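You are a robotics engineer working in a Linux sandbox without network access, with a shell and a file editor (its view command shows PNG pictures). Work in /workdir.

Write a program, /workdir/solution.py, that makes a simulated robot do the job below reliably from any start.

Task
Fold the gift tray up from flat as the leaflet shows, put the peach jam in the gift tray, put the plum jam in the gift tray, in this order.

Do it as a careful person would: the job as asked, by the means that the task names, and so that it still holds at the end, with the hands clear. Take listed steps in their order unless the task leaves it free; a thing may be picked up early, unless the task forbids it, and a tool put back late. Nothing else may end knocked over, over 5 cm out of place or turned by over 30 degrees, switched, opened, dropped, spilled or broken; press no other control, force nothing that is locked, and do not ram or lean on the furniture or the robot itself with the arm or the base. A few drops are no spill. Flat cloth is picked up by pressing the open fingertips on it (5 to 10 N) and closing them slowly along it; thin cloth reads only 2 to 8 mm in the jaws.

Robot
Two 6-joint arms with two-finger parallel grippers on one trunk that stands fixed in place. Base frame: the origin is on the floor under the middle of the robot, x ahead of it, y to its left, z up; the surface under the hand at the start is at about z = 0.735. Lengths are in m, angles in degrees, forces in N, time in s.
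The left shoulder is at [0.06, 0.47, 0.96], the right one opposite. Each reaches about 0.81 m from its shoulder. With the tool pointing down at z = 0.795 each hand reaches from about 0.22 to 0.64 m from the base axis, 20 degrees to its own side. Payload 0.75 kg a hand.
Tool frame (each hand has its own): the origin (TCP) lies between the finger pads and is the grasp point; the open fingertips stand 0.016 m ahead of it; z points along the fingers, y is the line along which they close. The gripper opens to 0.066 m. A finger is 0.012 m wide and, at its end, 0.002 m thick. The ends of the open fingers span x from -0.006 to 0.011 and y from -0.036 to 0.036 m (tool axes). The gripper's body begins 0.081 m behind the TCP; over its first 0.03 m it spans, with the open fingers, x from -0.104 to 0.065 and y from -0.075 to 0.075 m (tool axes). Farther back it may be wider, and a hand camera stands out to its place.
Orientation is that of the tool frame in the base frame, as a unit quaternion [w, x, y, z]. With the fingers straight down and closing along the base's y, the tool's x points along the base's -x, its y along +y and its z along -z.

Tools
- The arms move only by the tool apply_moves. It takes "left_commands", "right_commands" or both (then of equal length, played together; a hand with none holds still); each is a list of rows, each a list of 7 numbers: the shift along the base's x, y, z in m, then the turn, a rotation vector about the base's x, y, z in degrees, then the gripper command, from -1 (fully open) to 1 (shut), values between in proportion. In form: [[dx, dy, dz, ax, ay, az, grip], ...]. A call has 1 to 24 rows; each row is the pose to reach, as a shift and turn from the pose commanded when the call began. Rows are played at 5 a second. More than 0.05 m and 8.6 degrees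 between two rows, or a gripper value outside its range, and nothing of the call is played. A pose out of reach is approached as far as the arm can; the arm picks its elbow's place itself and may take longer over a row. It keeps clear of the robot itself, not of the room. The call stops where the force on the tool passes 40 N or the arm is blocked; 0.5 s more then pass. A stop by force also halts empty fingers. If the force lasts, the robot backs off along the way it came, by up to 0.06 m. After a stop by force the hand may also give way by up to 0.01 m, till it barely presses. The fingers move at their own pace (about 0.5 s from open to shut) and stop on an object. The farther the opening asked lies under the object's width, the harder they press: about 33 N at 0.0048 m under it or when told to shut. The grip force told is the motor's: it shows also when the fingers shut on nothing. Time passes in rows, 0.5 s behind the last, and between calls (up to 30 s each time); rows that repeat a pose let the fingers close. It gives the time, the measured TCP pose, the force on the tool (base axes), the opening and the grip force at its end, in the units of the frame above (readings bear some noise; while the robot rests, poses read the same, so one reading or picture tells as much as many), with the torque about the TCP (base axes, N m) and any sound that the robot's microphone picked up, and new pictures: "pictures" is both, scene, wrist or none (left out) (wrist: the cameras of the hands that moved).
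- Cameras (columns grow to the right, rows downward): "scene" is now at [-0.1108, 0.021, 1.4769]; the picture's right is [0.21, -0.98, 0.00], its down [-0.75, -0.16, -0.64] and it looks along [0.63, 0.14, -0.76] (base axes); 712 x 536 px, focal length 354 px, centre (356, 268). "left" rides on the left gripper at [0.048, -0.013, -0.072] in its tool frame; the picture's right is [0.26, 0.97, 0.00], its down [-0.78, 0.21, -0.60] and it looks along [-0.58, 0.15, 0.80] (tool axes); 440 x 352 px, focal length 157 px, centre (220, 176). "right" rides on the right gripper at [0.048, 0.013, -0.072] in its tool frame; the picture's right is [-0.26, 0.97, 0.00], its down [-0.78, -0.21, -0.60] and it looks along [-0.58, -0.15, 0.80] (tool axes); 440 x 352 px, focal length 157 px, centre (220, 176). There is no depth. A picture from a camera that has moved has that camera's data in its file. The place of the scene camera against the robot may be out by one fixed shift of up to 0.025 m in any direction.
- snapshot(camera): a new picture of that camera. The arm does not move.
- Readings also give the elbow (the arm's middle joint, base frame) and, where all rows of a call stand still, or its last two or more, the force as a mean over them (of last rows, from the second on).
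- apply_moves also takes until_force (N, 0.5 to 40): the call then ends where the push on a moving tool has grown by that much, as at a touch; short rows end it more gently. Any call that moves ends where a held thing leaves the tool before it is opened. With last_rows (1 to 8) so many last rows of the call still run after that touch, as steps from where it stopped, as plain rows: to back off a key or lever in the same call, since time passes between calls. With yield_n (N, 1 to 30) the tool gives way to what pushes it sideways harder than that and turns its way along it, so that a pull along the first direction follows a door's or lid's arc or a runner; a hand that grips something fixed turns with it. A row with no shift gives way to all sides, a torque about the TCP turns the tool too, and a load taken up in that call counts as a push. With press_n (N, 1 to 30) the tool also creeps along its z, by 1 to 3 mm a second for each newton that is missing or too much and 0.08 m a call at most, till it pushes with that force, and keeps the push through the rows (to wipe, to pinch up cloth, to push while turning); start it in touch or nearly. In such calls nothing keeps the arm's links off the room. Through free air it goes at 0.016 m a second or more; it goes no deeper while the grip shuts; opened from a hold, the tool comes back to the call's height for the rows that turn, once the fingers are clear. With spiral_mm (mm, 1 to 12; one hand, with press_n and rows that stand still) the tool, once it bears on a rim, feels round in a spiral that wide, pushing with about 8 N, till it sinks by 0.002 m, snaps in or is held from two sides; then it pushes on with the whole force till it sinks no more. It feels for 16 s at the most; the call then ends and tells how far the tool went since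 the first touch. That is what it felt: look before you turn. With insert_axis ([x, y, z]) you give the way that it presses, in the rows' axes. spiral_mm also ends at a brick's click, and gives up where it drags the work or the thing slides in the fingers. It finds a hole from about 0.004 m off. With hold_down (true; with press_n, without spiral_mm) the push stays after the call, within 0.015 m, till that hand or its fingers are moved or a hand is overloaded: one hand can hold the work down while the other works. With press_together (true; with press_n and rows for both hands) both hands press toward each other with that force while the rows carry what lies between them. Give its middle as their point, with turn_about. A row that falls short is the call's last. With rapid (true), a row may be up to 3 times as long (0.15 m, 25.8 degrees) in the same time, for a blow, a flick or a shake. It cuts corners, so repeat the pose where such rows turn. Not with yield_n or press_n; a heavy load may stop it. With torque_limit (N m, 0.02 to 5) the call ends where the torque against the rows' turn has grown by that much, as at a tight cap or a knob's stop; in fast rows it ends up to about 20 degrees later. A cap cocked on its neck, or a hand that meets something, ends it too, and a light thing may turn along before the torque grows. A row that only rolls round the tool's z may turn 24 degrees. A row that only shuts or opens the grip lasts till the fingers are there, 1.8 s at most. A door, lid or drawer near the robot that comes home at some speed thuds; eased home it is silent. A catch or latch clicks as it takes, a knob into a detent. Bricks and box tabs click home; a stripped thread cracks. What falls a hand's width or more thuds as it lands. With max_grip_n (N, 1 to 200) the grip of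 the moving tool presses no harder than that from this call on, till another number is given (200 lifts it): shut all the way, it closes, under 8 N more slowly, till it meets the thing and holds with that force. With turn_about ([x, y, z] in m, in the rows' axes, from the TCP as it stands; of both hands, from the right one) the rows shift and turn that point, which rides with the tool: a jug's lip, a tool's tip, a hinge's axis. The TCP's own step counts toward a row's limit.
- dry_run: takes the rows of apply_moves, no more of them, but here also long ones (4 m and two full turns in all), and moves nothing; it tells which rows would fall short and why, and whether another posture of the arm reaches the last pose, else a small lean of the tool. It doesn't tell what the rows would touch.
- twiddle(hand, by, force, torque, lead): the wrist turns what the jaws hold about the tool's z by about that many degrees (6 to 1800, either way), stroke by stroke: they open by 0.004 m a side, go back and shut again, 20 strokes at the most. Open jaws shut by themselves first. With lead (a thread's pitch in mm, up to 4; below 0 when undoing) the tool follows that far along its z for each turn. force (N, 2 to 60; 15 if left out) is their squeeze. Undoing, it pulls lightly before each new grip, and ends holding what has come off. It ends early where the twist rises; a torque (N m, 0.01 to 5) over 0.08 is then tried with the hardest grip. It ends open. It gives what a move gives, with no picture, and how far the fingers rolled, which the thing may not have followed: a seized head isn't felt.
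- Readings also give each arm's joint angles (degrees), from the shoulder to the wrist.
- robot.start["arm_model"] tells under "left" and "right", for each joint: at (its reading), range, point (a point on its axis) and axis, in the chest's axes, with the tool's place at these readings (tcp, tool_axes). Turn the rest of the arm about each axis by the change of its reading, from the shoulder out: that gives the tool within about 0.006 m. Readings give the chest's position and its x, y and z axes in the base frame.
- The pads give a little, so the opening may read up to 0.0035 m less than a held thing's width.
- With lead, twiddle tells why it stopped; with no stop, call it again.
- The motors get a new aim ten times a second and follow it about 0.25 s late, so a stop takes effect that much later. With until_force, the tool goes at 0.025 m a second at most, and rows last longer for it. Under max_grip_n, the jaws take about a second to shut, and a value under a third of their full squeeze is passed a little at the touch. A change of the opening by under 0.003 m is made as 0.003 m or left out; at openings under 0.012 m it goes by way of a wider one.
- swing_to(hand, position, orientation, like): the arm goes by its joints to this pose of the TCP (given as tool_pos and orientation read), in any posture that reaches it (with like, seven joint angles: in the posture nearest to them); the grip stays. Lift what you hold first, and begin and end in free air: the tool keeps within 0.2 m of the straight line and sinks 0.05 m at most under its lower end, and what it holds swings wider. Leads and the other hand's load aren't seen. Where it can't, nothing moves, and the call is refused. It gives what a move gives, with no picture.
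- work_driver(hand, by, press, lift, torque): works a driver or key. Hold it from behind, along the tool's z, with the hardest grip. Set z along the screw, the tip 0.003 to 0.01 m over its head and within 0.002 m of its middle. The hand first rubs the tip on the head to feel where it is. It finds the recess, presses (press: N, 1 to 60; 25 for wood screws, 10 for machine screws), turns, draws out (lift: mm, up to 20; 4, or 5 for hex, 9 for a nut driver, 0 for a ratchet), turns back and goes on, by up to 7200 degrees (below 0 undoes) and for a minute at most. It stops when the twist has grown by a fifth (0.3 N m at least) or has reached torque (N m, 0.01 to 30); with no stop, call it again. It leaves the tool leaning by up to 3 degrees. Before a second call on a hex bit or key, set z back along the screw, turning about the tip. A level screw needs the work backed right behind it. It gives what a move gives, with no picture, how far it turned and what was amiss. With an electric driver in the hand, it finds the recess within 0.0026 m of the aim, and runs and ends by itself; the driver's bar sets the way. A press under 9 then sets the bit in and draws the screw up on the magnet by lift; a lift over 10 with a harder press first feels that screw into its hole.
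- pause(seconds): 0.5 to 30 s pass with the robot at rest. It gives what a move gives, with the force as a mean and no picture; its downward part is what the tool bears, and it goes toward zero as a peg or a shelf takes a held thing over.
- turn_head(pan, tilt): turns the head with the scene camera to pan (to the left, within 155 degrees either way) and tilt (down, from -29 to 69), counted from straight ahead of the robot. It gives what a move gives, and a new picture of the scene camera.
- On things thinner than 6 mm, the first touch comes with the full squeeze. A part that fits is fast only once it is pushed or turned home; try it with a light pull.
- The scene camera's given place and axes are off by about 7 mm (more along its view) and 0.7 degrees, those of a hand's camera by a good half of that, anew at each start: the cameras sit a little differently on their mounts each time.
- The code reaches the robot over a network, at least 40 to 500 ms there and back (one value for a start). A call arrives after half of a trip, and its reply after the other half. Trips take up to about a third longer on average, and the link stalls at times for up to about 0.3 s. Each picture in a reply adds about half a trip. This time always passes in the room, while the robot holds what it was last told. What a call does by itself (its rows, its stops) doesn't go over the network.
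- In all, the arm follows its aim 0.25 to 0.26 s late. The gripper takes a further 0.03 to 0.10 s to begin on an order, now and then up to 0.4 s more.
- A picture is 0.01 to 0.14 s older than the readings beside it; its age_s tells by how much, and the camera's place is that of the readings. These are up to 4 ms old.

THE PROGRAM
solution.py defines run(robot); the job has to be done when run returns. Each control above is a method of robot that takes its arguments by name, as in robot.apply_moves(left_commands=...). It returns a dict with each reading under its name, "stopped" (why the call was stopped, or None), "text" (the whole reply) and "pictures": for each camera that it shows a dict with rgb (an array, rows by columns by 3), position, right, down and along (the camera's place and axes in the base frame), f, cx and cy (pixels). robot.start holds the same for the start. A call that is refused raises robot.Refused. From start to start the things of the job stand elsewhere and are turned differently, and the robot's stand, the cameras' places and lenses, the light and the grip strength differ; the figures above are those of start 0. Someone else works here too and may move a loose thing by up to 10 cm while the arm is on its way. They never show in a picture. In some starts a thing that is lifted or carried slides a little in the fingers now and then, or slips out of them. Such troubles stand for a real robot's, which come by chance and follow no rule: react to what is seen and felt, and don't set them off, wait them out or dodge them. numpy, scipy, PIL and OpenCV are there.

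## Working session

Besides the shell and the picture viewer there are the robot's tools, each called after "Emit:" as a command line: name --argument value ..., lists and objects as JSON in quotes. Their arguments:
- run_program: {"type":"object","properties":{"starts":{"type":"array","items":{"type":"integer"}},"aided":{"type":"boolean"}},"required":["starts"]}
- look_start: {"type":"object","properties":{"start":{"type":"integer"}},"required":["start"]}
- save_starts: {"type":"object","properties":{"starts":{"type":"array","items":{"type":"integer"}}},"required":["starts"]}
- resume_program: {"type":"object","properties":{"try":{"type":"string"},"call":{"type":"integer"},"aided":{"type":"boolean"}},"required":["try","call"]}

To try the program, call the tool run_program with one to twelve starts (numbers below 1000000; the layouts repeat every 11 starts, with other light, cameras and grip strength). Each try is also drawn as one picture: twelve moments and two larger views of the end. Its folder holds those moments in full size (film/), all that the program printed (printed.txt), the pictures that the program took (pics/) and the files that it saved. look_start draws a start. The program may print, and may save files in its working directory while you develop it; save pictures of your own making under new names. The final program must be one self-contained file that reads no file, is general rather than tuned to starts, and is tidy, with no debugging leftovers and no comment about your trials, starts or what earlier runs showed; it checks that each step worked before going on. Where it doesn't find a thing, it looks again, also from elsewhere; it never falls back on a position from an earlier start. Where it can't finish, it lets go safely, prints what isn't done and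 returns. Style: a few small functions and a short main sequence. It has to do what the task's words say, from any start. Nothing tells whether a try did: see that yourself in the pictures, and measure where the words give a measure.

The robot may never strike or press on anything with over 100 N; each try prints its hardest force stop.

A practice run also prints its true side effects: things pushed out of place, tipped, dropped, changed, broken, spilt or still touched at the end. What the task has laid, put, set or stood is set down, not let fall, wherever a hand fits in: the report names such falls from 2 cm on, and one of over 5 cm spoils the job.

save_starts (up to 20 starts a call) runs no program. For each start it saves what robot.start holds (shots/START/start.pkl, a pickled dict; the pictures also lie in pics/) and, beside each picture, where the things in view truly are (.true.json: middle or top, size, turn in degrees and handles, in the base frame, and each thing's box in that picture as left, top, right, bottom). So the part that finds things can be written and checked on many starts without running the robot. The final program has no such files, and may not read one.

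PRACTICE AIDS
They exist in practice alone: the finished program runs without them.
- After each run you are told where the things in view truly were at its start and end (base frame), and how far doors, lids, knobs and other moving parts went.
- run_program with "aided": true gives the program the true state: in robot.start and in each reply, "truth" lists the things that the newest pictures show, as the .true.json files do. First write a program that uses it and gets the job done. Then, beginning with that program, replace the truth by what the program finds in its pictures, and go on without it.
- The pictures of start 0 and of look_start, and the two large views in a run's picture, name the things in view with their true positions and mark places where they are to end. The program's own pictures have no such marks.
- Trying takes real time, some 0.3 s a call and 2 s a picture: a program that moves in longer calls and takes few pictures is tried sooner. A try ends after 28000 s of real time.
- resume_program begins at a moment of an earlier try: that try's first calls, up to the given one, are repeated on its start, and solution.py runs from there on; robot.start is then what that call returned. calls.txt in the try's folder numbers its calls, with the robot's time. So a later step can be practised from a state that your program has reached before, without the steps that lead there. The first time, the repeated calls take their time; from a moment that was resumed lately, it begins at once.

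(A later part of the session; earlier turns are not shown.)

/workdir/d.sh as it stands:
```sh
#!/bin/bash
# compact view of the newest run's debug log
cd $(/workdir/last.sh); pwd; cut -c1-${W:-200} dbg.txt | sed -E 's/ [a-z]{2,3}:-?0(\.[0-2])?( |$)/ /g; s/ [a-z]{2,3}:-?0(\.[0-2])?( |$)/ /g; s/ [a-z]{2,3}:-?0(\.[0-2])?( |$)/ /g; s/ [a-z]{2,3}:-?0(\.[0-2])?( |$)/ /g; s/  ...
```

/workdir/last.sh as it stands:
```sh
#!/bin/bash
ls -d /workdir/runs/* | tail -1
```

```bash
cd /workdir; W=220 ./d.sh
```

```text
/workdir/runs/042_start0
#131 l aim [186 0 18] d [-1.4 -2.2 1.5] F [8 7 5] w 60.0 g 0.1 | [335 -108] 91 bw:77.8 fw:74.1 rbe:79 rfe:79.1 riw:3 rwt:9.6
#132 l aim [172 0 18] d [0.5 0. 0.5] F [9 8 4] w 60.0 g 0.1 | [335 -108] 91 bw:77.8 fw:74.1 rbe:79 rfe:79.1 riw:3 rwt:9.6
#133 l aim [164 0 30] d [1. -0.5 0.2] F [2 1 -8] w 66.0 g 0.1 | [335 -108] 91 bw:77.8 fw:74.1 rbe:79 rfe:79.1 riw:6.6 row:1.6 rwt:14.2
#134 l aim [158 0 42] d [1.2 -1.4 -1.2] F [2 1 -8] w 66.0 g 0.1 | [335 -108] 91 bw:77.8 fw:74.1 rbe:79 rfe:79.1 riw:8.9 row:5.6 rwt:18.2
#135 l aim [150 0 54] d [1. -1.6 0.] F [2 0 -8] w 66.0 g 0.6 | [335 -108] 91 bw:77.8 fw:74.1 rbe:79 rfe:79.1 riw:11.8 row:10.1 rwt:22.9
#136 l aim [141 0 64] d [0.9 -1.6 -0.6] F [2 2 -8] w 66.0 g 0.4 | [335 -108] 91 bw:77.8 fw:74.1 rbe:79 rfe:79.1 riw:14.7 row:13.9 rwt:27.9
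#137 l aim [132 0 72] d [3. -1.9 -1.4] F [12 8 2] w 66.0 g 0.8 | [335 -108] 91 bw:77.8 fw:74.1 rbe:79 rfe:79.1 riw:15.7 row:18.7 rwt:30.3
#138 l aim [121 0 79] d [3.7 -2.2 -1.3] F [13 7 3] w 66.0 g 0.4 | [335 -108] 91 bw:77.8 fw:74.1 rbe:79 rfe:79.1 riw:17.3 row:24.4 rwt:33.9
#139 l aim [110 0 84] d [3.3 -2. -1.] F [14 7 2] w 66.0 g 0.2 | [335 -108] 91 bw:77.8 fw:74.1 rbe:79 rfe:79.1 riw:17.6 row:29.8 rwt:40.9
#140 l aim [99 0 87] d [3. -2.4 -1.] F [14 8 2] w 66.0 g 0.3 | [335 -108] 91 bw:77.8 fw:74.1 rbe:79 rfe:79.1 riw:17.6 row:34.8 rwt:48.6
#141 l aim [87 0 89] d [2.5 -2.4 0.] F [14 7 2] w 66.0 g 0.2 | [335 -108] 91 bw:77.8 fw:74.1 rbe:79 rfe:79.1 riw:17.6 row:41.5 rwt:53.4
#142 l aim [76 0 89] d [2.1 -2.3 -0.1] F [15 9 2] w 66.0 g 0.0 | [335 -108] 91 bw:77.8 fw:74.1 rbe:79 rfe:79.1 riw:17.6 row:47.2 rwt:59.5
#143 l aim [65 0 87] d [1.8 -2.5 -1.1] F [14 8 3] w 66.0 g 0.2 | [335 -108] 91 bw:77.8 fw:74.1 rbe:79 rfe:79.1 riw:17.6 row:52.8 rwt:66.3
#144 l aim [65 0 87] d [0.8 -2.4 -0.8] F [11 6 2] w 66.0 g 0.3 | [335 -108] 91 bw:77.8 fw:74.1 rbe:79 rfe:79.1 riw:16.6 row:53.6 rwt:67.1
 TRUTH | [335 -108] 91 bw:77.8 fw:74.1 rbe:79 rfe:79.1 riw:16.6 row:53.6 rwt:67.1
#146 l aim [119 0 141] d [-0.4 -0.6 -0.5] F [0 1 -7] w 66.0 g 0.1 | [335 -108] 91 bw:77.8 fw:74.1 rbe:79 rfe:79.1 riw:6.1 row:27.2 rwt:37
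 TRUTH | [335 -108] 91 bw:77.8 fw:74.1 rbe:79 rfe:79.1 riw:6.1 row:27.2 rwt:37
147 305.5 s snapshot
```

```bash
cd /workdir; ls; ls dev; wc -l dev/*.py; cat dev/build.sh 2>/dev/null || cat build.sh; cat d.sh
```

```text
d.sh
dev
last.sh
mont.py
pics
runs
shots
solution.py
start0
build.sh
col.py
des.py
des2.py
des3.py
des4.py
des5.py
des6.py
e1.py
e10.py
e11.py
e12.py
e13.py
e14.py
e15.py
e16.py
e17.py
e18.py
e19.py
e2.py
e20.py
e21.py
e22.py
e23.py
e24.py
e25.py
e26.py
e27.py
e28.py
e3.py
e4.py
e5.py
e6.py
e7.py
e8.py
e9.py
fr.py
fr2.py
fr3.py
id1.py
lib.py
plot.py
prim.py
prim2.py
reach.py
rect.py
t1.py
t2.py
t3.py
vis.py
   45 dev/col.py
   27 dev/des.py
   19 dev/des2.py
   24 dev/des3.py
   17 dev/des4.py
    6 dev/des5.py
    7 dev/des6.py
   11 dev/e1.py
   10 dev/e10.py
   24 dev/e11.py
   12 dev/e12.py
   38 dev/e13.py
    9 dev/e14.py
   28 dev/e15.py
   13 dev/e16.py
   12 dev/e17.py
    9 dev/e18.py
   10 dev/e19.py
   20 dev/e2.py
   17 dev/e20.py
    7 dev/e21.py
   15 dev/e22.py
    4 dev/e23.py
   20 dev/e24.py
    9 dev/e25.py
    4 dev/e26.py
    7 dev/e27.py
   10 dev/e28.py
   21 dev/e3.py
   17 dev/e4.py
   19 dev/e5.py
   26 dev/e6.py
   16 dev/e7.py
   16 dev/e8.py
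   17 dev/e9.py
   20 dev/fr.py
   24 dev/fr2.py
   13 dev/fr3.py
   24 dev/id1.py
  182 dev/lib.py
   11 dev/plot.py
   44 dev/prim.py
  110 dev/prim2.py
   14 dev/reach.py
   29 dev/rect.py
   25 dev/t1.py
   17 dev/t2.py
   16 dev/t3.py
  219 dev/vis.py
 1314 total
#!/bin/bash
cd /workdir/dev; cat lib.py vis.py "$@" > ../solution.py
#!/bin/bash
# compact view of the newest run's debug log
cd $(/workdir/last.sh); pwd; cut -c1-${W:-200} dbg.txt | sed -E 's/ [a-z]{2,3}:-?0(\.[0-2])?( |$)/ /g; s/ [a-z]{2,3}:-?0(\.[0-2])?( |$)/ /g; s/ [a-z]{2,3}:-?0(\.[0-2])?( |$)/ /g; s/ [a-z]{2,3}:-?0(\.[0-2])?( |$)/ /g; s/ +/ /g; s/\[ /[/g; s/ \]/]/g' | grep -E "${1:-.}"; tail -1 calls.txt; tail -5 printed.txt
```

```bash
cd /workdir/dev; cat lib.py
```

```text
import numpy as np, json, pickle
from scipy.spatial.transform import Rotation as Rot
from PIL import Image
np.set_printoptions(precision=4,suppress=True,linewidth=200)
TZ=0.735
def quat_R(q): return Rot.from_quat([q[1],q[2],q[3],q[0]]).as_matrix()
def R_quat(R):
    x,y,z,w=Rot.from_matrix(R).as_quat(); return [float(w),float(x),float(y),float(z)]
DOWN=np.array([[-1,0,0],[0,1,0],[0,0,-1.]])
def rot(ax,a): ax=np.array(ax,float); return Rot.from_rotvec(ax/np.linalg.norm(ax)*np.radians(a)).as_matrix()
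def rz(a): return rot([0,0,1],a)
def ry(a): return rot([0,1,0],a)
def rx(a): return rot([1,0,0],a)
def V(*a): return np.array(a,float)
def hd(a): return V(np.cos(np.radians(a)),np.sin(np.radians(a)),0)
def ori(look,az=0,tilt=0):
    """look: heading of the camera's view (tool -x) before tilting; fingers lean towards heading az by tilt"""
    return rot(hd(az-90),tilt)@rz(look)@DOWN
def rv(R): return Rot.from_matrix(R).as_rotvec(degrees=True)
class Kin:
    def __init__(s,m,chest=(0,0,0.96)):
        k=[0,1,3,4,5,6]
        s.at=np.array(m['at'])[k]; s.rng=np.array(m['range'])[k]; s.pt=np.array(m['point'])[k]+chest; s.ax=np.array(m['axis'])[k]
        s.tcp=np.array(m['tcp'])+chest; s.R=Rot.from_matrix(np.array(m['tool_axes']).T).as_matrix()
    def fk(s,q,jac=False):
        R=np.eye(3); t=np.zeros(3); A=[];P=[]
        for i in range(6):
            A.append(R@s.ax[i]); P.append(R@s.pt[i]+t)
            Ri=rot(s.ax[i],q[i]-s.at[i]); t=t+R@(s.pt[i]-Ri@s.pt[i]); R=R@Ri
        p=R@s.tcp+t
        if jac: return p,R@s.R,np.array([np.r_[np.cross(a,p-c),a] for a,c in zip(A,P)]).T
        return p,R@s.R
    def ik(s,p,R,q0=None):
        q=np.array(s.at if q0 is None else q0,float)
        for it in range(100):
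            pp,RR,J=s.fk(q,True); e=np.r_[p-pp,np.radians(rv(R@RR.T))]
            if np.abs(e).max()<1e-5: break
            dq=np.degrees(np.linalg.solve(J.T@J+1e-5*np.eye(6),J.T@e)); dq*=min(1,15/np.abs(dq).max())
            q=np.clip(q+dq,s.rng[:,0],s.rng[:,1])
        return q,np.linalg.norm(e[:3])+0.2*np.linalg.norm(e[3:])
MODEL={'left': {'at': [14.47, 5.48, 0.0, 81.85, -0.06, 93.25, 14.42], 'range': [[-175.0, 175.0], [-104.0, 70.0], [0.0, 0.0], [2.0, 178.0], [-175.0, 175.0], [-105.0, 126.0], [-175.0, 175.0]], 'point': [[0.06, 0.47, -0.048], [0.06, 0.47, 0.0], [0.06, 0.47, 0.0], [0.1451, 0.448, 0.2929], [0.3386, 0.3981, 0.3023], [0.4353, 0.3732, 0.3069], [0.4343, 0.3735, 0.2022]], 'axis': [[0.0, 0.0, -1.0], [0.2498, 0.9683, 0.0], [0.0, 0.0, 0.0], [0.2498, 0.9683, 0.0], [-0.9672, 0.2496, -0.0466], [0.2498, 0.9683, 0.001], [0.0095, -0.0035, 0.9999]], 'slides': [False, False, False, False, False, False, False], 'tcp': [0.4335, 0.3739, 0.1072], 'tool_axes': [[-1.0, 0.0, 0.0087], [0.0, 1.0, 0.0035], [-0.0087, 0.0035, -1.0]]}, 'right': {'at': [55.4, 32.99, 0.0, 56.8, -0.03, 91.06, 55.24], 'range': [[-175.0, 175.0], [-104.0, 70.0], [0.0, 0.0], [2.0, 178.0], [-175.0, 175.0], [-105.0, 126.0], [-175.0, 175.0]], 'point': [[0.06, -0.47, -0.0481], [0.06, -0.47, 0.0], [0.06, -0.47, 0.0], [0.1811, -0.2944, 0.2192], [0.2947, -0.1298, 0.2199], [0.3515, -0.0475, 0.2203], [0.3506, -0.0488, 0.1155]], 'axis': [[0.0, 0.0, 1.0], [-0.8232, 0.5678, 0.0], [0.0, 0.0, 0.0], [-0.8232, 0.5678, 0.0], [0.5678, 0.8232, 0.0036], [-0.8232, 0.5678, -0.0005], [-0.008, -0.0125, -0.9999]], 'slides': [False, False, False, False, False, False, False], 'tcp': [0.3499, -0.05, 0.0205], 'tool_axes': [[-1.0, -0.002, 0.0072], [-0.0021, 0.9999, -0.0125], [-0.0072, -0.0125, -0.9999]]}}
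TIP=V(0.003,0,0.016)
GIVE=V(.12,.17,.17,1.0,.5,1.0)
JI=[0,1,3,4,5,6]
_LOG=[]
def log(*a):
    with open('dbg.txt','a') as f: print(*a,file=f)
def mm(p): return np.round(np.array(p)*1000,1)
class Arm:
    def __init__(s,W,name):
        s.W=W; s.n=name; r=W.last; s.K=Kin(W.model[name]); s.sg=1 if name=='left' else -1
        s.p,s.R=s.meas()
        w=r[name+'_gripper_width']; s.g=-1 if w>0.06 else (1 if w<0.005 else 1-w/0.033)
        s.tp,s.tR=s.tip(),s.pose()[1]
        s.F=np.zeros(3); s.q=s.joints(); s.s=np.zeros(6); s.bias=np.zeros((2,6))
    def meas(s):
        r=s.W.last; return V(*r[s.n+'_tool_pos']),quat_R(r[s.n+'_orientation'])
    def dq(s): return s.W.B.x[s.W.B.SL[s.n]]
    def read_joints(s):
        p,R=s.meas(); return s.K.ik(p,R,np.array(s.W.last[s.n+'_joint angles'])[JI])[0]
    def joints(s): return s.read_joints()+s.dq()
    def pose(s): return s.K.fk(s.joints())
    def tip(s):
        p,R=s.pose(); return p+R@TIP
    def rebase(s,old):
        s.q=s.q+s.dq()-old; p,s.tR=s.K.fk(s.q); s.tp=p+s.tR@TIP
    def force(s): return V(*s.W.last[s.n+'_wrist_force'])
    def lag(s,q,st):
        lev=-s.K.fk(q,True)[2][2]
        up=V(-.16,.25,.05,-.2,-.3,-.2); dn=V(.16,-.5+6*lev[1],.95,.18,.22,.2)
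        w=(st+1)/2
        return w*(up+s.bias[0])+(1-w)*(dn+s.bias[1])
    def rows(s,wps,step=0.02,astep=5,comp=True):
        out=[]; p,R,g,q,st,F=s.tp,s.tR,s.g,s.q,s.s,s.F
        for w in wps:
            p1=V(*w[0]); R1=R if len(w)<2 or w[1] is None else w[1]; g1=g if len(w)<3 or w[2] is None else w[2]; F1=V(0,0,0) if len(w)<4 else V(*w[3])
            v=rv(R1@R.T); n=int(max(1,np.ceil(np.linalg.norm(p1-p)/step-1e-6),np.ceil(np.linalg.norm(v)/astep-1e-6),np.ceil(np.linalg.norm(F1-F)/6)))
            for i in range(1,n+1):
                Ri=Rot.from_rotvec(v*i/n,degrees=True).as_matrix()@R; pi=p+(p1-p)*i/n
                q1,e=s.K.ik(pi-Ri@TIP,Ri,q)
                if e>1e-3: log('  UNREACHABLE',s.n,mm(pi),round(e,4),q1); raise RuntimeError('unreachable')
                st=np.clip(st+(q1-q)/0.1,-1,1) if len(w)<5 else V(0,1,0,0,0,0); q=q1
                Fi=F+(F1-F)*i/n; give=GIVE*(s.K.fk(q,True)[2].T@np.r_[Fi,np.cross(Ri@TIP,Fi)])
                pc,Rc=s.K.fk(q-s.dq()-s.lag(q,st)+give)
                out.append((pc,Rc,g1,pi,Ri,q,st,Fi))
            p,R,g,F=p1,R1,g1,F1
        return out
    def rel(s,rows): return [[float(x) for x in (*(r[0]-s.p),*rv(r[1]@s.R.T),r[2])] for r in rows]
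    def took(s,row,r,free):
        s.p,s.R,s.g,s.tp,s.tR,s.q,s.s,s.F=row
        if r['stopped'] or s.n+' hand out of reach' in r['text']:
            s.report(); raise RuntimeError('stopped')
        s.report()
        if free:
            e=s.joints()-s.q
            s.bias[0]+=V(.2,.4,.4,.15,.15,.15)*np.clip(e,-.6,.6)*(s.s>0.99); s.bias[1]+=V(.2,.4,.4,.15,.15,.15)*np.clip(e,-.6,.6)*(s.s<-0.99)
        return True
    def path(s,wps,step=0.02,astep=5,pictures=None,free=False,**k):
        rows=s.rows(wps,step,astep)
        while rows:
            ch,rows=rows[:24],rows[24:]
            kk=dict(k)
            if pictures and not rows: kk['pictures']=pictures
            r=s.W.call('apply_moves',**{s.n+'_commands':s.rel(ch)},**kk)
            if not s.took(ch[-1],r,free): break
        return r
    def go(s,p,R=None,g=None,F=(0,0,0),**k): return s.path([(p,R,s.g if g is None else g,F)],**k)
    def solve(s,tip,R):
        wr=tip-R[:,2]*.2; az=np.degrees(np.arctan2(wr[1]-s.sg*.47,wr[0]-.06)); look=np.degrees(np.arctan2(-R[1,0],-R[0,0]))
        return s.K.ik(tip-R@TIP,R,[-s.sg*az,40,80,0,60,wrap(-s.sg*(az-look))])
    def way(s,p,R,g=None):
        q,e=s.solve(p,R); n=int(np.abs(q-s.q).max()/30)+1
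        return [(s.tp+(p-s.tp)*t,s.K.fk(s.q+(q-s.q)*t)[1],g) for t in np.arange(1,n)/n]+[(p,R,g)]
    def travel(s,p,R,g=None,**k): return s.path(s.way(p,R,g),step=.03,astep=7.5,**k)
    def relax(s):
        s.s=np.zeros(6); return s.go(s.tp,F=s.F)
    def by(s,d,R=None,g=None,**k): return s.go(s.tp+d,R,g,**k)
    def report(s):
        p,R=s.pose(); r=s.W.last
        extra=[l[:110] for l in r['text'].split('\n') if not l.startswith(('left_','right_','clock','chest','head pan','left joints','right joints','stops so far'))]
        Y=rz(s.W.B.x[2]).T
        log(f"#{s.W.n} {s.n[0]} aim {np.round(local(s.W,s.tp)).astype(int)} d {mm(Y@(s.tip()-s.tp))} F {np.round(Y@s.force()).astype(int)} w {r[s.n+'_gripper_width']*1000:.1f} g {r[s.n+'_gripper_force']}", s.W.brief(r), *extra)
    def swing(s,p,R,**k):
        s.tp,s.tR=V(*p),R; p=V(*p)-R@TIP
        s.W.call('swing_to',hand=s.n,position=[float(x) for x in p],orientation=R_quat(R),**k); s.p,s.R=p,R; s.q=s.joints(); s.tp,s.tR=s.tip(),s.pose()[1]; s.s=np.zeros(6); s.report()
class World:
    def __init__(s,robot,n=0):
        s.shown={}; s.quiet=False; s.robot=robot; s.last=robot.start; s.n=n; s.truth={t['name']:t for t in robot.start.get('truth') or []}; s.log=[]
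        s.model=robot.start.get('arm_model') or MODEL
        s.B=Belief(); s.L=Arm(s,'left'); s.R=Arm(s,'right')
    def call(s,name,**k):
        r=getattr(s.robot,name)(**k)
        s.n+=1
        if 'left_tool_pos' in r: s.last=r
        if r.get('pictures'):
            for t in r.get('truth') or []: s.truth[t['name']]=t
            s.log.append(dict(r,n=s.n,last={k:v for k,v in s.last.items() if k not in('pictures','truth')}))
            for c,p in r['pictures'].items(): Image.fromarray(p['rgb']).save(f'p{s.n:03d}_{c}.png')
            s.save()
        return r
    def snap(s,cam):
        r=s.call('snapshot',camera=cam); s.show(r); return r
    def show(s,r=None): log('   TRUTH',s.brief(r or s.last))
    def brief(s,r):
        T={t['name']:t for t in r.get('truth') or []}
        g=T.get('gift tray',{})
        if 'centre' not in g: return ''
        return '| %s %g%s '%(np.round(np.array(g['centre'][:2])*1000).astype(int),g['yaw'],' tilt%g'%g['tilt'] if g['tilt'] else '')+' '.join(''.join(w[0] for w in n.split()[2:])+':%.3g'%t['now'] for n,t in sorted(T.items()) if abs(t.get('now',0))>1.15 and not(n in s.shown and abs(s.shown[n]-t['now'])<1 and s.quiet))
    def tray(s):
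        T=s.truth; a=V(*T['gift tray']['centre']); return a,T['gift tray']['yaw']
    def dump(s):
        pickle.dump((s.n,s.model,s.B.__dict__,[{k:v for k,v in A.__dict__.items() if k not in('W','K')} for A in(s.L,s.R)]),open(f'state{s.n:03d}.pkl','wb'))
    def load(s,f):
        s.n,s.model,b,a=pickle.load(open(f,'rb')); s.B.__dict__.update(b)
        for A,d in zip((s.L,s.R),a): A.__dict__.update(d); A.K=Kin(s.model[A.n])
    def save(s): pickle.dump(s.log,open('log.pkl','wb'))

def frame(W):
    c,yaw=W.tray(); c[2]=TZ
    return c,yaw
def TF(c,yaw):
    u,v,z=hd(yaw),hd(yaw+90),V(0,0,1)
    return lambda a,b,h:V(c[0],c[1],TZ)+(a*u+b*v+h*z)/1000
def wrap(a,m=360): return (a+m/2)%m-m/2

def grip(w): return float(np.clip(1-w/33,-1,1))
def truth_init(W):
    c,yaw=frame(W); B=W.B; B.x[:3]=c[0],c[1],B.x[2]+wrap(yaw-B.x[2],180); B.loosen(slice(0,3),V(.002,.002,1))

def both(W,wl,wr,step=.018,**k):
    rows=[[],[]]; keep=[dict(A.__dict__) for A in(W.L,W.R)]
    for a,b in zip(wl,wr):
        n=max(len(A.rows([w],step)) for A,w in((W.L,a),(W.R,b)))
        for i,(A,w) in enumerate(((W.L,a),(W.R,b))):
            R1=A.tR if len(w)<2 or w[1] is None else w[1]; v=rv(R1@A.tR.T); F1=V(*w[3]) if len(w)>3 else V(0,0,0)
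            rr=A.rows([(A.tp+(w[0]-A.tp)*t,Rot.from_rotvec(v*t,degrees=True).as_matrix()@A.tR,w[2] if len(w)>2 else None,A.F+(F1-A.F)*t) for t in np.arange(1,n+1)/n],1,90)
            rows[i]+=rr; _,_,A.g,A.tp,A.tR,A.q,A.s,A.F=rr[-1]
    for A,d in zip((W.L,W.R),keep): A.__dict__.update(d)
    for i in range(0,len(rows[0]),24):
        a,b=rows[0][i:i+24],rows[1][i:i+24]
        r=W.call('apply_moves',left_commands=W.L.rel(a),right_commands=W.R.rel(b),**k); W.L.took(a[-1],r,False); W.R.took(b[-1],r,False)
    return r
```

```bash
cd /workdir/dev; cat vis.py
```

```text
import cv2
from scipy import ndimage
CARD=0.003
def sym(half): return [(u,v) for u,v in half]+[(u,-v) for u,v in half[::-1]]
# panel outlines in mm: first number runs away from the crease, second along it
FLOOR=np.array([(93.2,56.5),(-93.2,56.5),(-93.2,-56.5),(93.2,-56.5)])
WALL=np.array(sym([(0,90),(53.5,90)]))
EAR=np.array([(0,3),(47,4),(52,7),(52,36),(27,50),(0,51.5)])
OUTER=np.array(sym([(0,58.5),(53.2,58.5)]))
TOP=np.array(sym([(0,54.3),(6.7,54.3)]))
INNER=np.array(sym([(0,54.2),(51,51.6)]))
SLOT=np.array([(84.3,18),(84.3,42),(88.9,42),(88.9,18)])
# state: x, y, yaw, walls (v+, v-), ears (u+v+, u+v-, u-v+, u-v-), outer, top, inner of u+, then of u-
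def turn(a,b,deg):
    c,s=np.cos(np.radians(deg)),np.sin(np.radians(deg)); return c*a+s*b,c*b-s*a
def panels(st):
    """each panel: origin, axis away from the crease, axis along it, inner normal, outline"""
    u,v,z=hd(st[2]),hd(st[2]+90),V(0,0,1); c=V(st[0],st[1],TZ+CARD/2); out=[(c,u,v,z,FLOOR)]
    for j,sv in enumerate((1,-1)):
        o=c+sv*v*0.0565; a,n=turn(sv*v,z,st[3+j]); out.append((o,a,u,n,WALL))
        for i,su in enumerate((1,-1)):
            e,m=turn(su*u,n,st[5+2*i+j]); out.append((o+su*u*0.09,e,a,m,EAR))
    for i,su in enumerate((1,-1)):
        o,a,n=c+su*u*0.0932,su*u,z
        for k,shape in enumerate((OUTER,TOP,INNER)):
            a,n=turn(a,n,st[9+3*i+k]); out.append((o,a,v,n,shape)); o=o+a*shape[:,0].max()/1000
    return out
def project(pic,P):
    d=P-pic['position']; z=np.maximum(d@pic['along'],0.01)
    return np.stack([pic['cx']-0.5+pic['f']*(d@pic['right'])/z,pic['cy']-0.5+pic['f']*(d@pic['down'])/z],-1)
def moved(pic,c,about=None):
    """the picture with its camera shifted by c[:3] and turned by c[3:] (degrees) about a point"""
    R=Rot.from_rotvec(c[3:],degrees=True).as_matrix(); o=pic['position'] if about is None else about
    return dict(pic,position=o+c[:3]+R@(pic['position']-o),**{k:R@pic[k] for k in('right','down','along')})
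def redness(rgb):
    im=cv2.GaussianBlur(rgb.astype('f4'),(0,0),0.6)
    r,g,b=im[...,0],im[...,1],im[...,2]
    return r-1.9*g+0.45*b, (r-g)/(r+g+8), r
def sample(im,p): return ndimage.map_coordinates(im,[p[...,1],p[...,0]],order=1,mode='nearest')
def samples(step=4.0):
    S=[]
    for k,(o,a,b,n,shape) in enumerate(panels(np.zeros(15))):
        loops=[(shape,1)]+([(SLOT*[su,sv],-1) for su in(1,-1) for sv in(1,-1)] if k==0 else [])
        for poly,sg in loops:
            mid=poly.mean(0)
            for p,q in zip(poly,np.roll(poly,-1,0)):
                L=np.linalg.norm(q-p); t=(q-p)/L; nrm=V(t[1],-t[0]); nrm*=np.sign(nrm@(p-mid))*sg
                if sg<0 and L<6: continue
                for s in np.arange(2.5,L-2,step): S.append((k,*(p+t*s),*t,*nrm,sg))
    return np.array(S)
EDGE=samples()
def frames(st): return np.array([p[:4] for p in panels(st)])
def place(F,S,xy,side):
    f=F[S[:,0].astype(int)]
    return f[:,0]+(xy[:,:1]*f[:,1]+xy[:,1:]*f[:,2])/1000+side[:,None]*f[:,3]*CARD/2
def silhouette(pic,st,grow=0):
    m=np.zeros(pic['rgb'].shape[:2],'u1')
    for o,a,b,n,shape in panels(st):
        P=o+(shape[:,:1]*a+shape[:,1:]*b)/1000+n*CARD/2*np.sign((pic['position']-o)@n)
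        if ((P-pic['position'])@pic['along']).min()>0.012: cv2.fillConvexPoly(m,np.round(project(pic,P)*16).astype('i4'),1,shift=4)
    return m
def covered(pic,st,P,skip):
    """whether the rays to P meet a panel other than skip; also whether they do so in front of P"""
    d=P-pic['position']; any_=np.zeros(len(P),bool); front=any_.copy()
    for k,(o,a,b,n,shape) in enumerate(panels(st)):
        o=o+n*CARD/2*np.sign((pic['position']-o)@n)
        t=((o-pic['position'])@n)/(d@n+1e-12); h=pic['position']+t[:,None]*d-o
        xy=np.stack([h@a,h@b],-1)*1000; e=np.roll(shape,-1,0)-shape
        cr=(e[:,0]*(xy[:,1:]-shape[:,1])-e[:,1]*(xy[:,:1]-shape[:,0]))/np.linalg.norm(e,axis=1)
        hit=((cr>-0.3).all(1)|(cr<0.3).all(1))&(t>0)&(skip!=k)
        any_|=hit; front|=hit&(t<0.99)
    return any_,front
def matches(pic,st,reach):
    """outline points of the model and where the card's edge is seen along their normals"""
    if 'red' not in pic: pic['red']=redness(pic['rgb'])
    lin,ratio,bright=pic['red']; H,Wd=lin.shape
    F=frames(st); S=EDGE; f=F[S[:,0].astype(int)]
    side=np.sign(((pic['position']-f[:,0])*f[:,3]).sum(1))
    P=place(F,S,S[:,1:3],side); p=project(pic,P)
    t=project(pic,place(F,S,S[:,1:3]+S[:,3:5],side))-p; out=project(pic,place(F,S,S[:,1:3]+S[:,5:7],side))-p
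    n=np.stack([t[:,1],-t[:,0]],-1)/(np.linalg.norm(t,axis=1,keepdims=True)+1e-9); w=(n*out).sum(1); n*=np.sign(w)[:,None]; w=np.abs(w)
    ok=(p[:,0]>3)&(p[:,0]<Wd-4)&(p[:,1]>3)&(p[:,1]<H-4)&((P-pic['position'])@pic['along']>0.02)&(w>0.08)
    slot=S[:,7]<0
    ok&=np.where(slot,(w>0.55)&(reach<4),True)
    for gap in (1.0,3.0,6.0):
        ok&=~covered(pic,st,place(F,S,S[:,1:3]+S[:,5:7]*gap,side),S[:,0])[0]
    S,side,p,n=S[ok],side[ok],p[ok],n[ok]
    r=np.arange(-reach-2.5,reach+2.51,0.5); line=p[:,None]+r[:,None]*n[:,None]
    L,Q,B=sample(lin,line),sample(ratio,line),sample(bright,line)
    card=(Q>0.36)&(B>45); other=(Q<0.3)&(B>55)
    m=len(r)-10; idx=np.arange(m)+5
    good=card[:,idx-3]&card[:,idx-5]&~card[:,idx+3]&(other[:,idx+3]|other[:,idx+5]|(S[:,7:8]<0))
    slope=L[:,idx-1]-L[:,idx+1]; score=np.where(good,slope/(1+(r[idx]/reach)**2),0)
    j=score.argmax(1); i=np.arange(len(j)); found=score[i,j]>8
    win=(j+5)[:,None]+np.arange(-3,4); g=np.maximum(L[i[:,None],win-1]-L[i[:,None],win+1],0)**2
    off=(g*r[win]).sum(1)/(g.sum(1)+1e-9)
    return S[found],side[found],(p+off[:,None]*n)[found],n[found],len(S)
def fit(pics,st0,st_sd,cam0,cam_sd,reaches=(14,10,6,4,3,2.5),about=None):
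    """Gauss-Newton fit of the tray's state and of each camera's correction, with priors"""
    x0=np.r_[st0,np.ravel(cam0)].astype(float); sd=np.r_[st_sd,np.ravel(cam_sd)].astype(float); free=np.flatnonzero(sd>0); x=x0.copy()
    eps=np.r_[1e-4,1e-4,[.05]*13,([1e-4]*3+[.05]*3)*len(pics)]
    about=about or [None]*len(pics)
    for p in pics:
        if 'red' not in p: p['red']=redness(p['rgb'])
    cam=lambda x,i:moved(pics[i],x[15+6*i:21+6*i],about[i])
    for reach in reaches:
        M=[matches(cam(x,i),x[:15],reach) for i in range(len(pics))]
        def res(x):
            F=frames(x[:15])
            return np.concatenate([((project(cam(x,i),place(F,S,S[:,1:3],side))-q)*n).sum(1) for i,(S,side,q,n,_) in enumerate(M)])
        r=res(x); J=np.array([(res(x+eps*(np.arange(len(x))==k))-r)/eps[k] for k in free]).T.reshape(len(r),len(free))
        dx=np.zeros(len(free))
        for scale in (reach/1.5,reach/2.5,reach/4,reach/4):
            w=1/(1+((r+J@dx)/scale)**2)/max(reach/2,1.5)**2
            A=(J.T*w)@J+np.diag(sd[free]**-2); dx=-np.linalg.solve(A,(J.T*w)@r+(x-x0)[free]/sd[free]**2)
        x[free]+=dx; r=res(x)
    err=np.zeros(len(x)); err[free]=np.sqrt(np.diag(np.linalg.inv(A)))
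    return dict(st=x[:15],cam=x[15:].reshape(-1,6),sd=err,good=int((np.abs(r)<1).sum()),of=sum(m[4] for m in M),rms=float(np.sqrt(np.mean(np.minimum(r**2,1)))) if len(r) else 1.0,pics=[cam(x,i) for i in range(len(pics))],M=M,r=r)
def overlay(pic,st,M=None,s=2):
    im=cv2.resize(pic['rgb'],None,fx=s,fy=s,interpolation=cv2.INTER_CUBIC)
    for o,a,b,n,shape in panels(st):
        P=o+(shape[:,:1]*a+shape[:,1:]*b)/1000+n*CARD/2*np.sign((pic['position']-o)@n)
        if ((P-pic['position'])@pic['along']).min()>0.012: cv2.polylines(im,[np.round(((project(pic,P)+.5)*s-.5)*16).astype('i4')],True,(0,255,255),1,cv2.LINE_AA,4)
    if M is not None:
        for q in M[2]: cv2.circle(im,tuple(np.round((q+.5)*s-.5).astype(int).tolist()),1,(0,255,0),-1)
    return im
FINGER=np.array([(0.0109,0.0403,0.001),(0.008,0.033,0.016),(-0.002,0.033,0.016),(-0.0048,0.033,0.001)])
def nominal_cam(pic,side):
    s=1 if side=='left' else -1
    return dict(pic,position=V(0.0483,-s*0.0129,-0.072),right=V(s*0.256,0.9667,0),down=V(-0.7757,s*0.2053,-0.5968),along=V(-0.5768,s*0.153,0.8024))
def finger_lines(cam,fing=None):
    fing=FINGER if fing is None else fing
    P,N=[],[]
    for s in(1,-1):
        c=project(cam,fing*[1,s,1]); mid=c.mean(0)
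        for a,b in zip(c,c[1:]):
            n=V(b[1]-a[1],a[0]-b[0]); n*=np.sign(n@(a-mid))/np.linalg.norm(n)
            for t in np.linspace(0.2,0.8,7): P.append(a+t*(b-a)); N.append(n)
    return np.array(P),np.array(N)
def find_mount(pic,side,full=False):
    from scipy.optimize import least_squares
    cam0=nominal_cam(pic,side); val=cv2.GaussianBlur(pic['rgb'].max(2).astype('f4'),(0,0),0.7); soft=np.minimum(cv2.GaussianBlur(val,(0,0),1.0),110)
    best=(-1e9,None); g=np.arange(-16,16.1,1.5); shifts=np.stack(np.meshgrid(g,g),-1).reshape(-1,2)/1000
    P0=np.concatenate([FINGER*[1,s,1] for s in(1,-1)]); depth=((P0-cam0['position'])@cam0['along']).mean()
    for d in np.arange(-0.018,0.0181,0.003):
        cam=moved(cam0,np.r_[d*cam0['along'],0,0,0]); p,n=finger_lines(cam)
        q=p[None]-(shifts*cam['f']/(depth-d))[:,None]
        sc=(sample(soft,q+2.5*n)-2*sample(soft,q-2.5*n)).mean(1); k=sc.argmax()
        if sc[k]>best[0]: best=(sc[k],np.r_[d*cam0['along']+shifts[k,0]*cam0['right']+shifts[k,1]*cam0['down'],0,0,0])
    c=best[1]
    for reach in(4,3,2):
        p,n=finger_lines(moved(cam0,c)); r=np.arange(-reach-1,reach+1.01,0.5)
        g=np.maximum(np.gradient(sample(val,p[:,None]+r[:,None]*n[:,None]),axis=1),0)
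        g=np.where(g>0.5*g.max(1,keepdims=True),g,0)**2; q=p+n*((g*r).sum(1)/(g.sum(1)+1e-9))[:,None]
        s=least_squares(lambda c:np.r_[((finger_lines(moved(cam0,c))[0]-q)*n).sum(1),c[:3]/0.005,c[3:]/0.4],c,loss='soft_l1',f_scale=0.7,x_scale=[.001]*3+[.5]*3); c=s.x
    fitness=float((np.abs(s.fun[:-6])<0.8).mean())
    return (c,fitness,q,n) if full else (c,fitness)

class Belief:
    """tray state (15), joint offsets of the left and right arm (6 each), scene camera correction (6)"""
    SL={'left':slice(15,21),'right':slice(21,27),'scene':slice(27,33)}
    def __init__(s):
        s.x=np.zeros(33); s.P=np.diag(np.r_[.1,.1,30,np.full(12,.2),[.5,.6,.6,2.5,2.5,3.5]*2,[.012]*3,[.7]*3]**2); s.mount={}
    def loosen(s,idx,sd,mean=None):
        idx=np.r_[idx]; s.P[idx,idx]+=np.broadcast_to(sd,len(idx))**2.
        if mean is not None: s.x[idx]=mean
    def camera(s,v,x):
        c=x[s.SL[v['name']]]
        if v['name']=='scene': return moved(v,c)
        c=v['J']@c; return moved(v,np.r_[np.radians(c[:3]),c[3:]],v['tcp'])
    def update(s,views,reaches=(14,10,6,4,3,2.5),start=None,keep=True):
        x0=s.x.copy(); x=x0.copy() if start is None else start.copy(); I0=np.linalg.inv(s.P)
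        eps=np.r_[1e-4,1e-4,[.05]*13,[.02]*12,[1e-4]*3,[.02]*3]
        free=np.unique(np.r_[(slice(0,15),*(s.SL[v['name']] for v in views))])
        for v in views:
            if 'red' not in v: v['red']=redness(v['rgb'])
        for reach in reaches:
            rs=[max(2.5,reach*(0.4 if v['name']=='scene' else 1)) for v in views]
            M=[matches(s.camera(v,x),x[:15],q) for v,q in zip(views,rs)]
            sc=np.concatenate([np.full(len(m[0]),q) for m,q in zip(M,rs)])
            def res(x):
                F=frames(x[:15])
                return np.concatenate([((project(s.camera(v,x),place(F,S,S[:,1:3],side))-q)*n).sum(1) for v,(S,side,q,n,_) in zip(views,M)])
            r=res(x); J=np.zeros((len(r),33))
            for k in free: J[:,k]=(res(x+eps*(np.arange(33)==k))-r)/eps[k]
            dx=np.zeros(33)
            for f in (1.5,2.5,4,4):
                w=1/(1+((r+J@dx)*f/sc)**2)/np.maximum(sc/2,1.5)**2
                A=(J.T*w)@J+I0; dx=-np.linalg.solve(A,(J.T*w)@r+I0@(x-x0))
            x=x+dx; r=res(x)
        out=dict(x=x,P=np.linalg.inv(A),good=int((np.abs(r)<1).sum()),of=sum(m[4] for m in M),M=M)
        if keep: s.x,s.P=out['x'],out['P']
        return out
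def view(W,r,name):
    v=dict(r['pictures'][name],name=name)
    if name=='scene': return v
    A=W.L if name=='left' else W.R; p,R=A.meas()
    if name not in W.B.mount:
        W.B.mount[name],ft=find_mount(v,name); log('   mount',name,mm(W.B.mount[name][:3]),W.B.mount[name][3:],ft)
    m=W.B.mount[name]; v=moved(v,np.r_[R@m[:3],R@m[3:]])
    v['tcp']=p; v['J']=A.K.fk(A.read_joints(),True)[2]
    return v
def look(W,*names,r=None,**k):
    views=[view(W,r if r and n in r['pictures'] else W.call('snapshot',camera=n),n) for n in names]
    B=W.B; old={A.n:A.dq() .copy() for A in(W.L,W.R)}
    for n in names:
        if n!='scene': B.loosen(B.SL[n],V(.1,.1,.1,.4,.4,.4))
    f=B.update(views,**k)
    for v,M in zip(views,f['M']): Image.fromarray(overlay(B.camera(v,B.x),B.x[:15],M)).save(f"o{W.n:03d}_{v['name']}.png")
    for A in(W.L,W.R): A.rebase(old[A.n])
    sd=np.sqrt(np.diag(B.P))
    log('   LOOK',names,f['good'],f['of'],mm(B.x[:2]),round(B.x[2],1),' '.join('%s:%.0f~%.0f'%(n,a,b) for n,a,b in zip('w+ w- e++ e+- e-+ e-- o+ t+ i+ o- t- i-'.split(),B.x[3:15],sd[3:15]) if abs(a)>2 or b>2),*[np.round(B.x[B.SL[n]],1) for n in names if n!='scene'])
    W.show(W.log[-1])
    for n in names:
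        if n!='scene': log('      tip in tray',n,local(W,(W.L if n=='left' else W.R).tip()))
    return f
def local(W,p):
    x=W.B.x; return mm(rz(x[2]).T@(p-V(x[0],x[1],TZ)))
def T(W,a,b,h): x=W.B.x; return TF(x[:2],x[2])(a,b,h)
```

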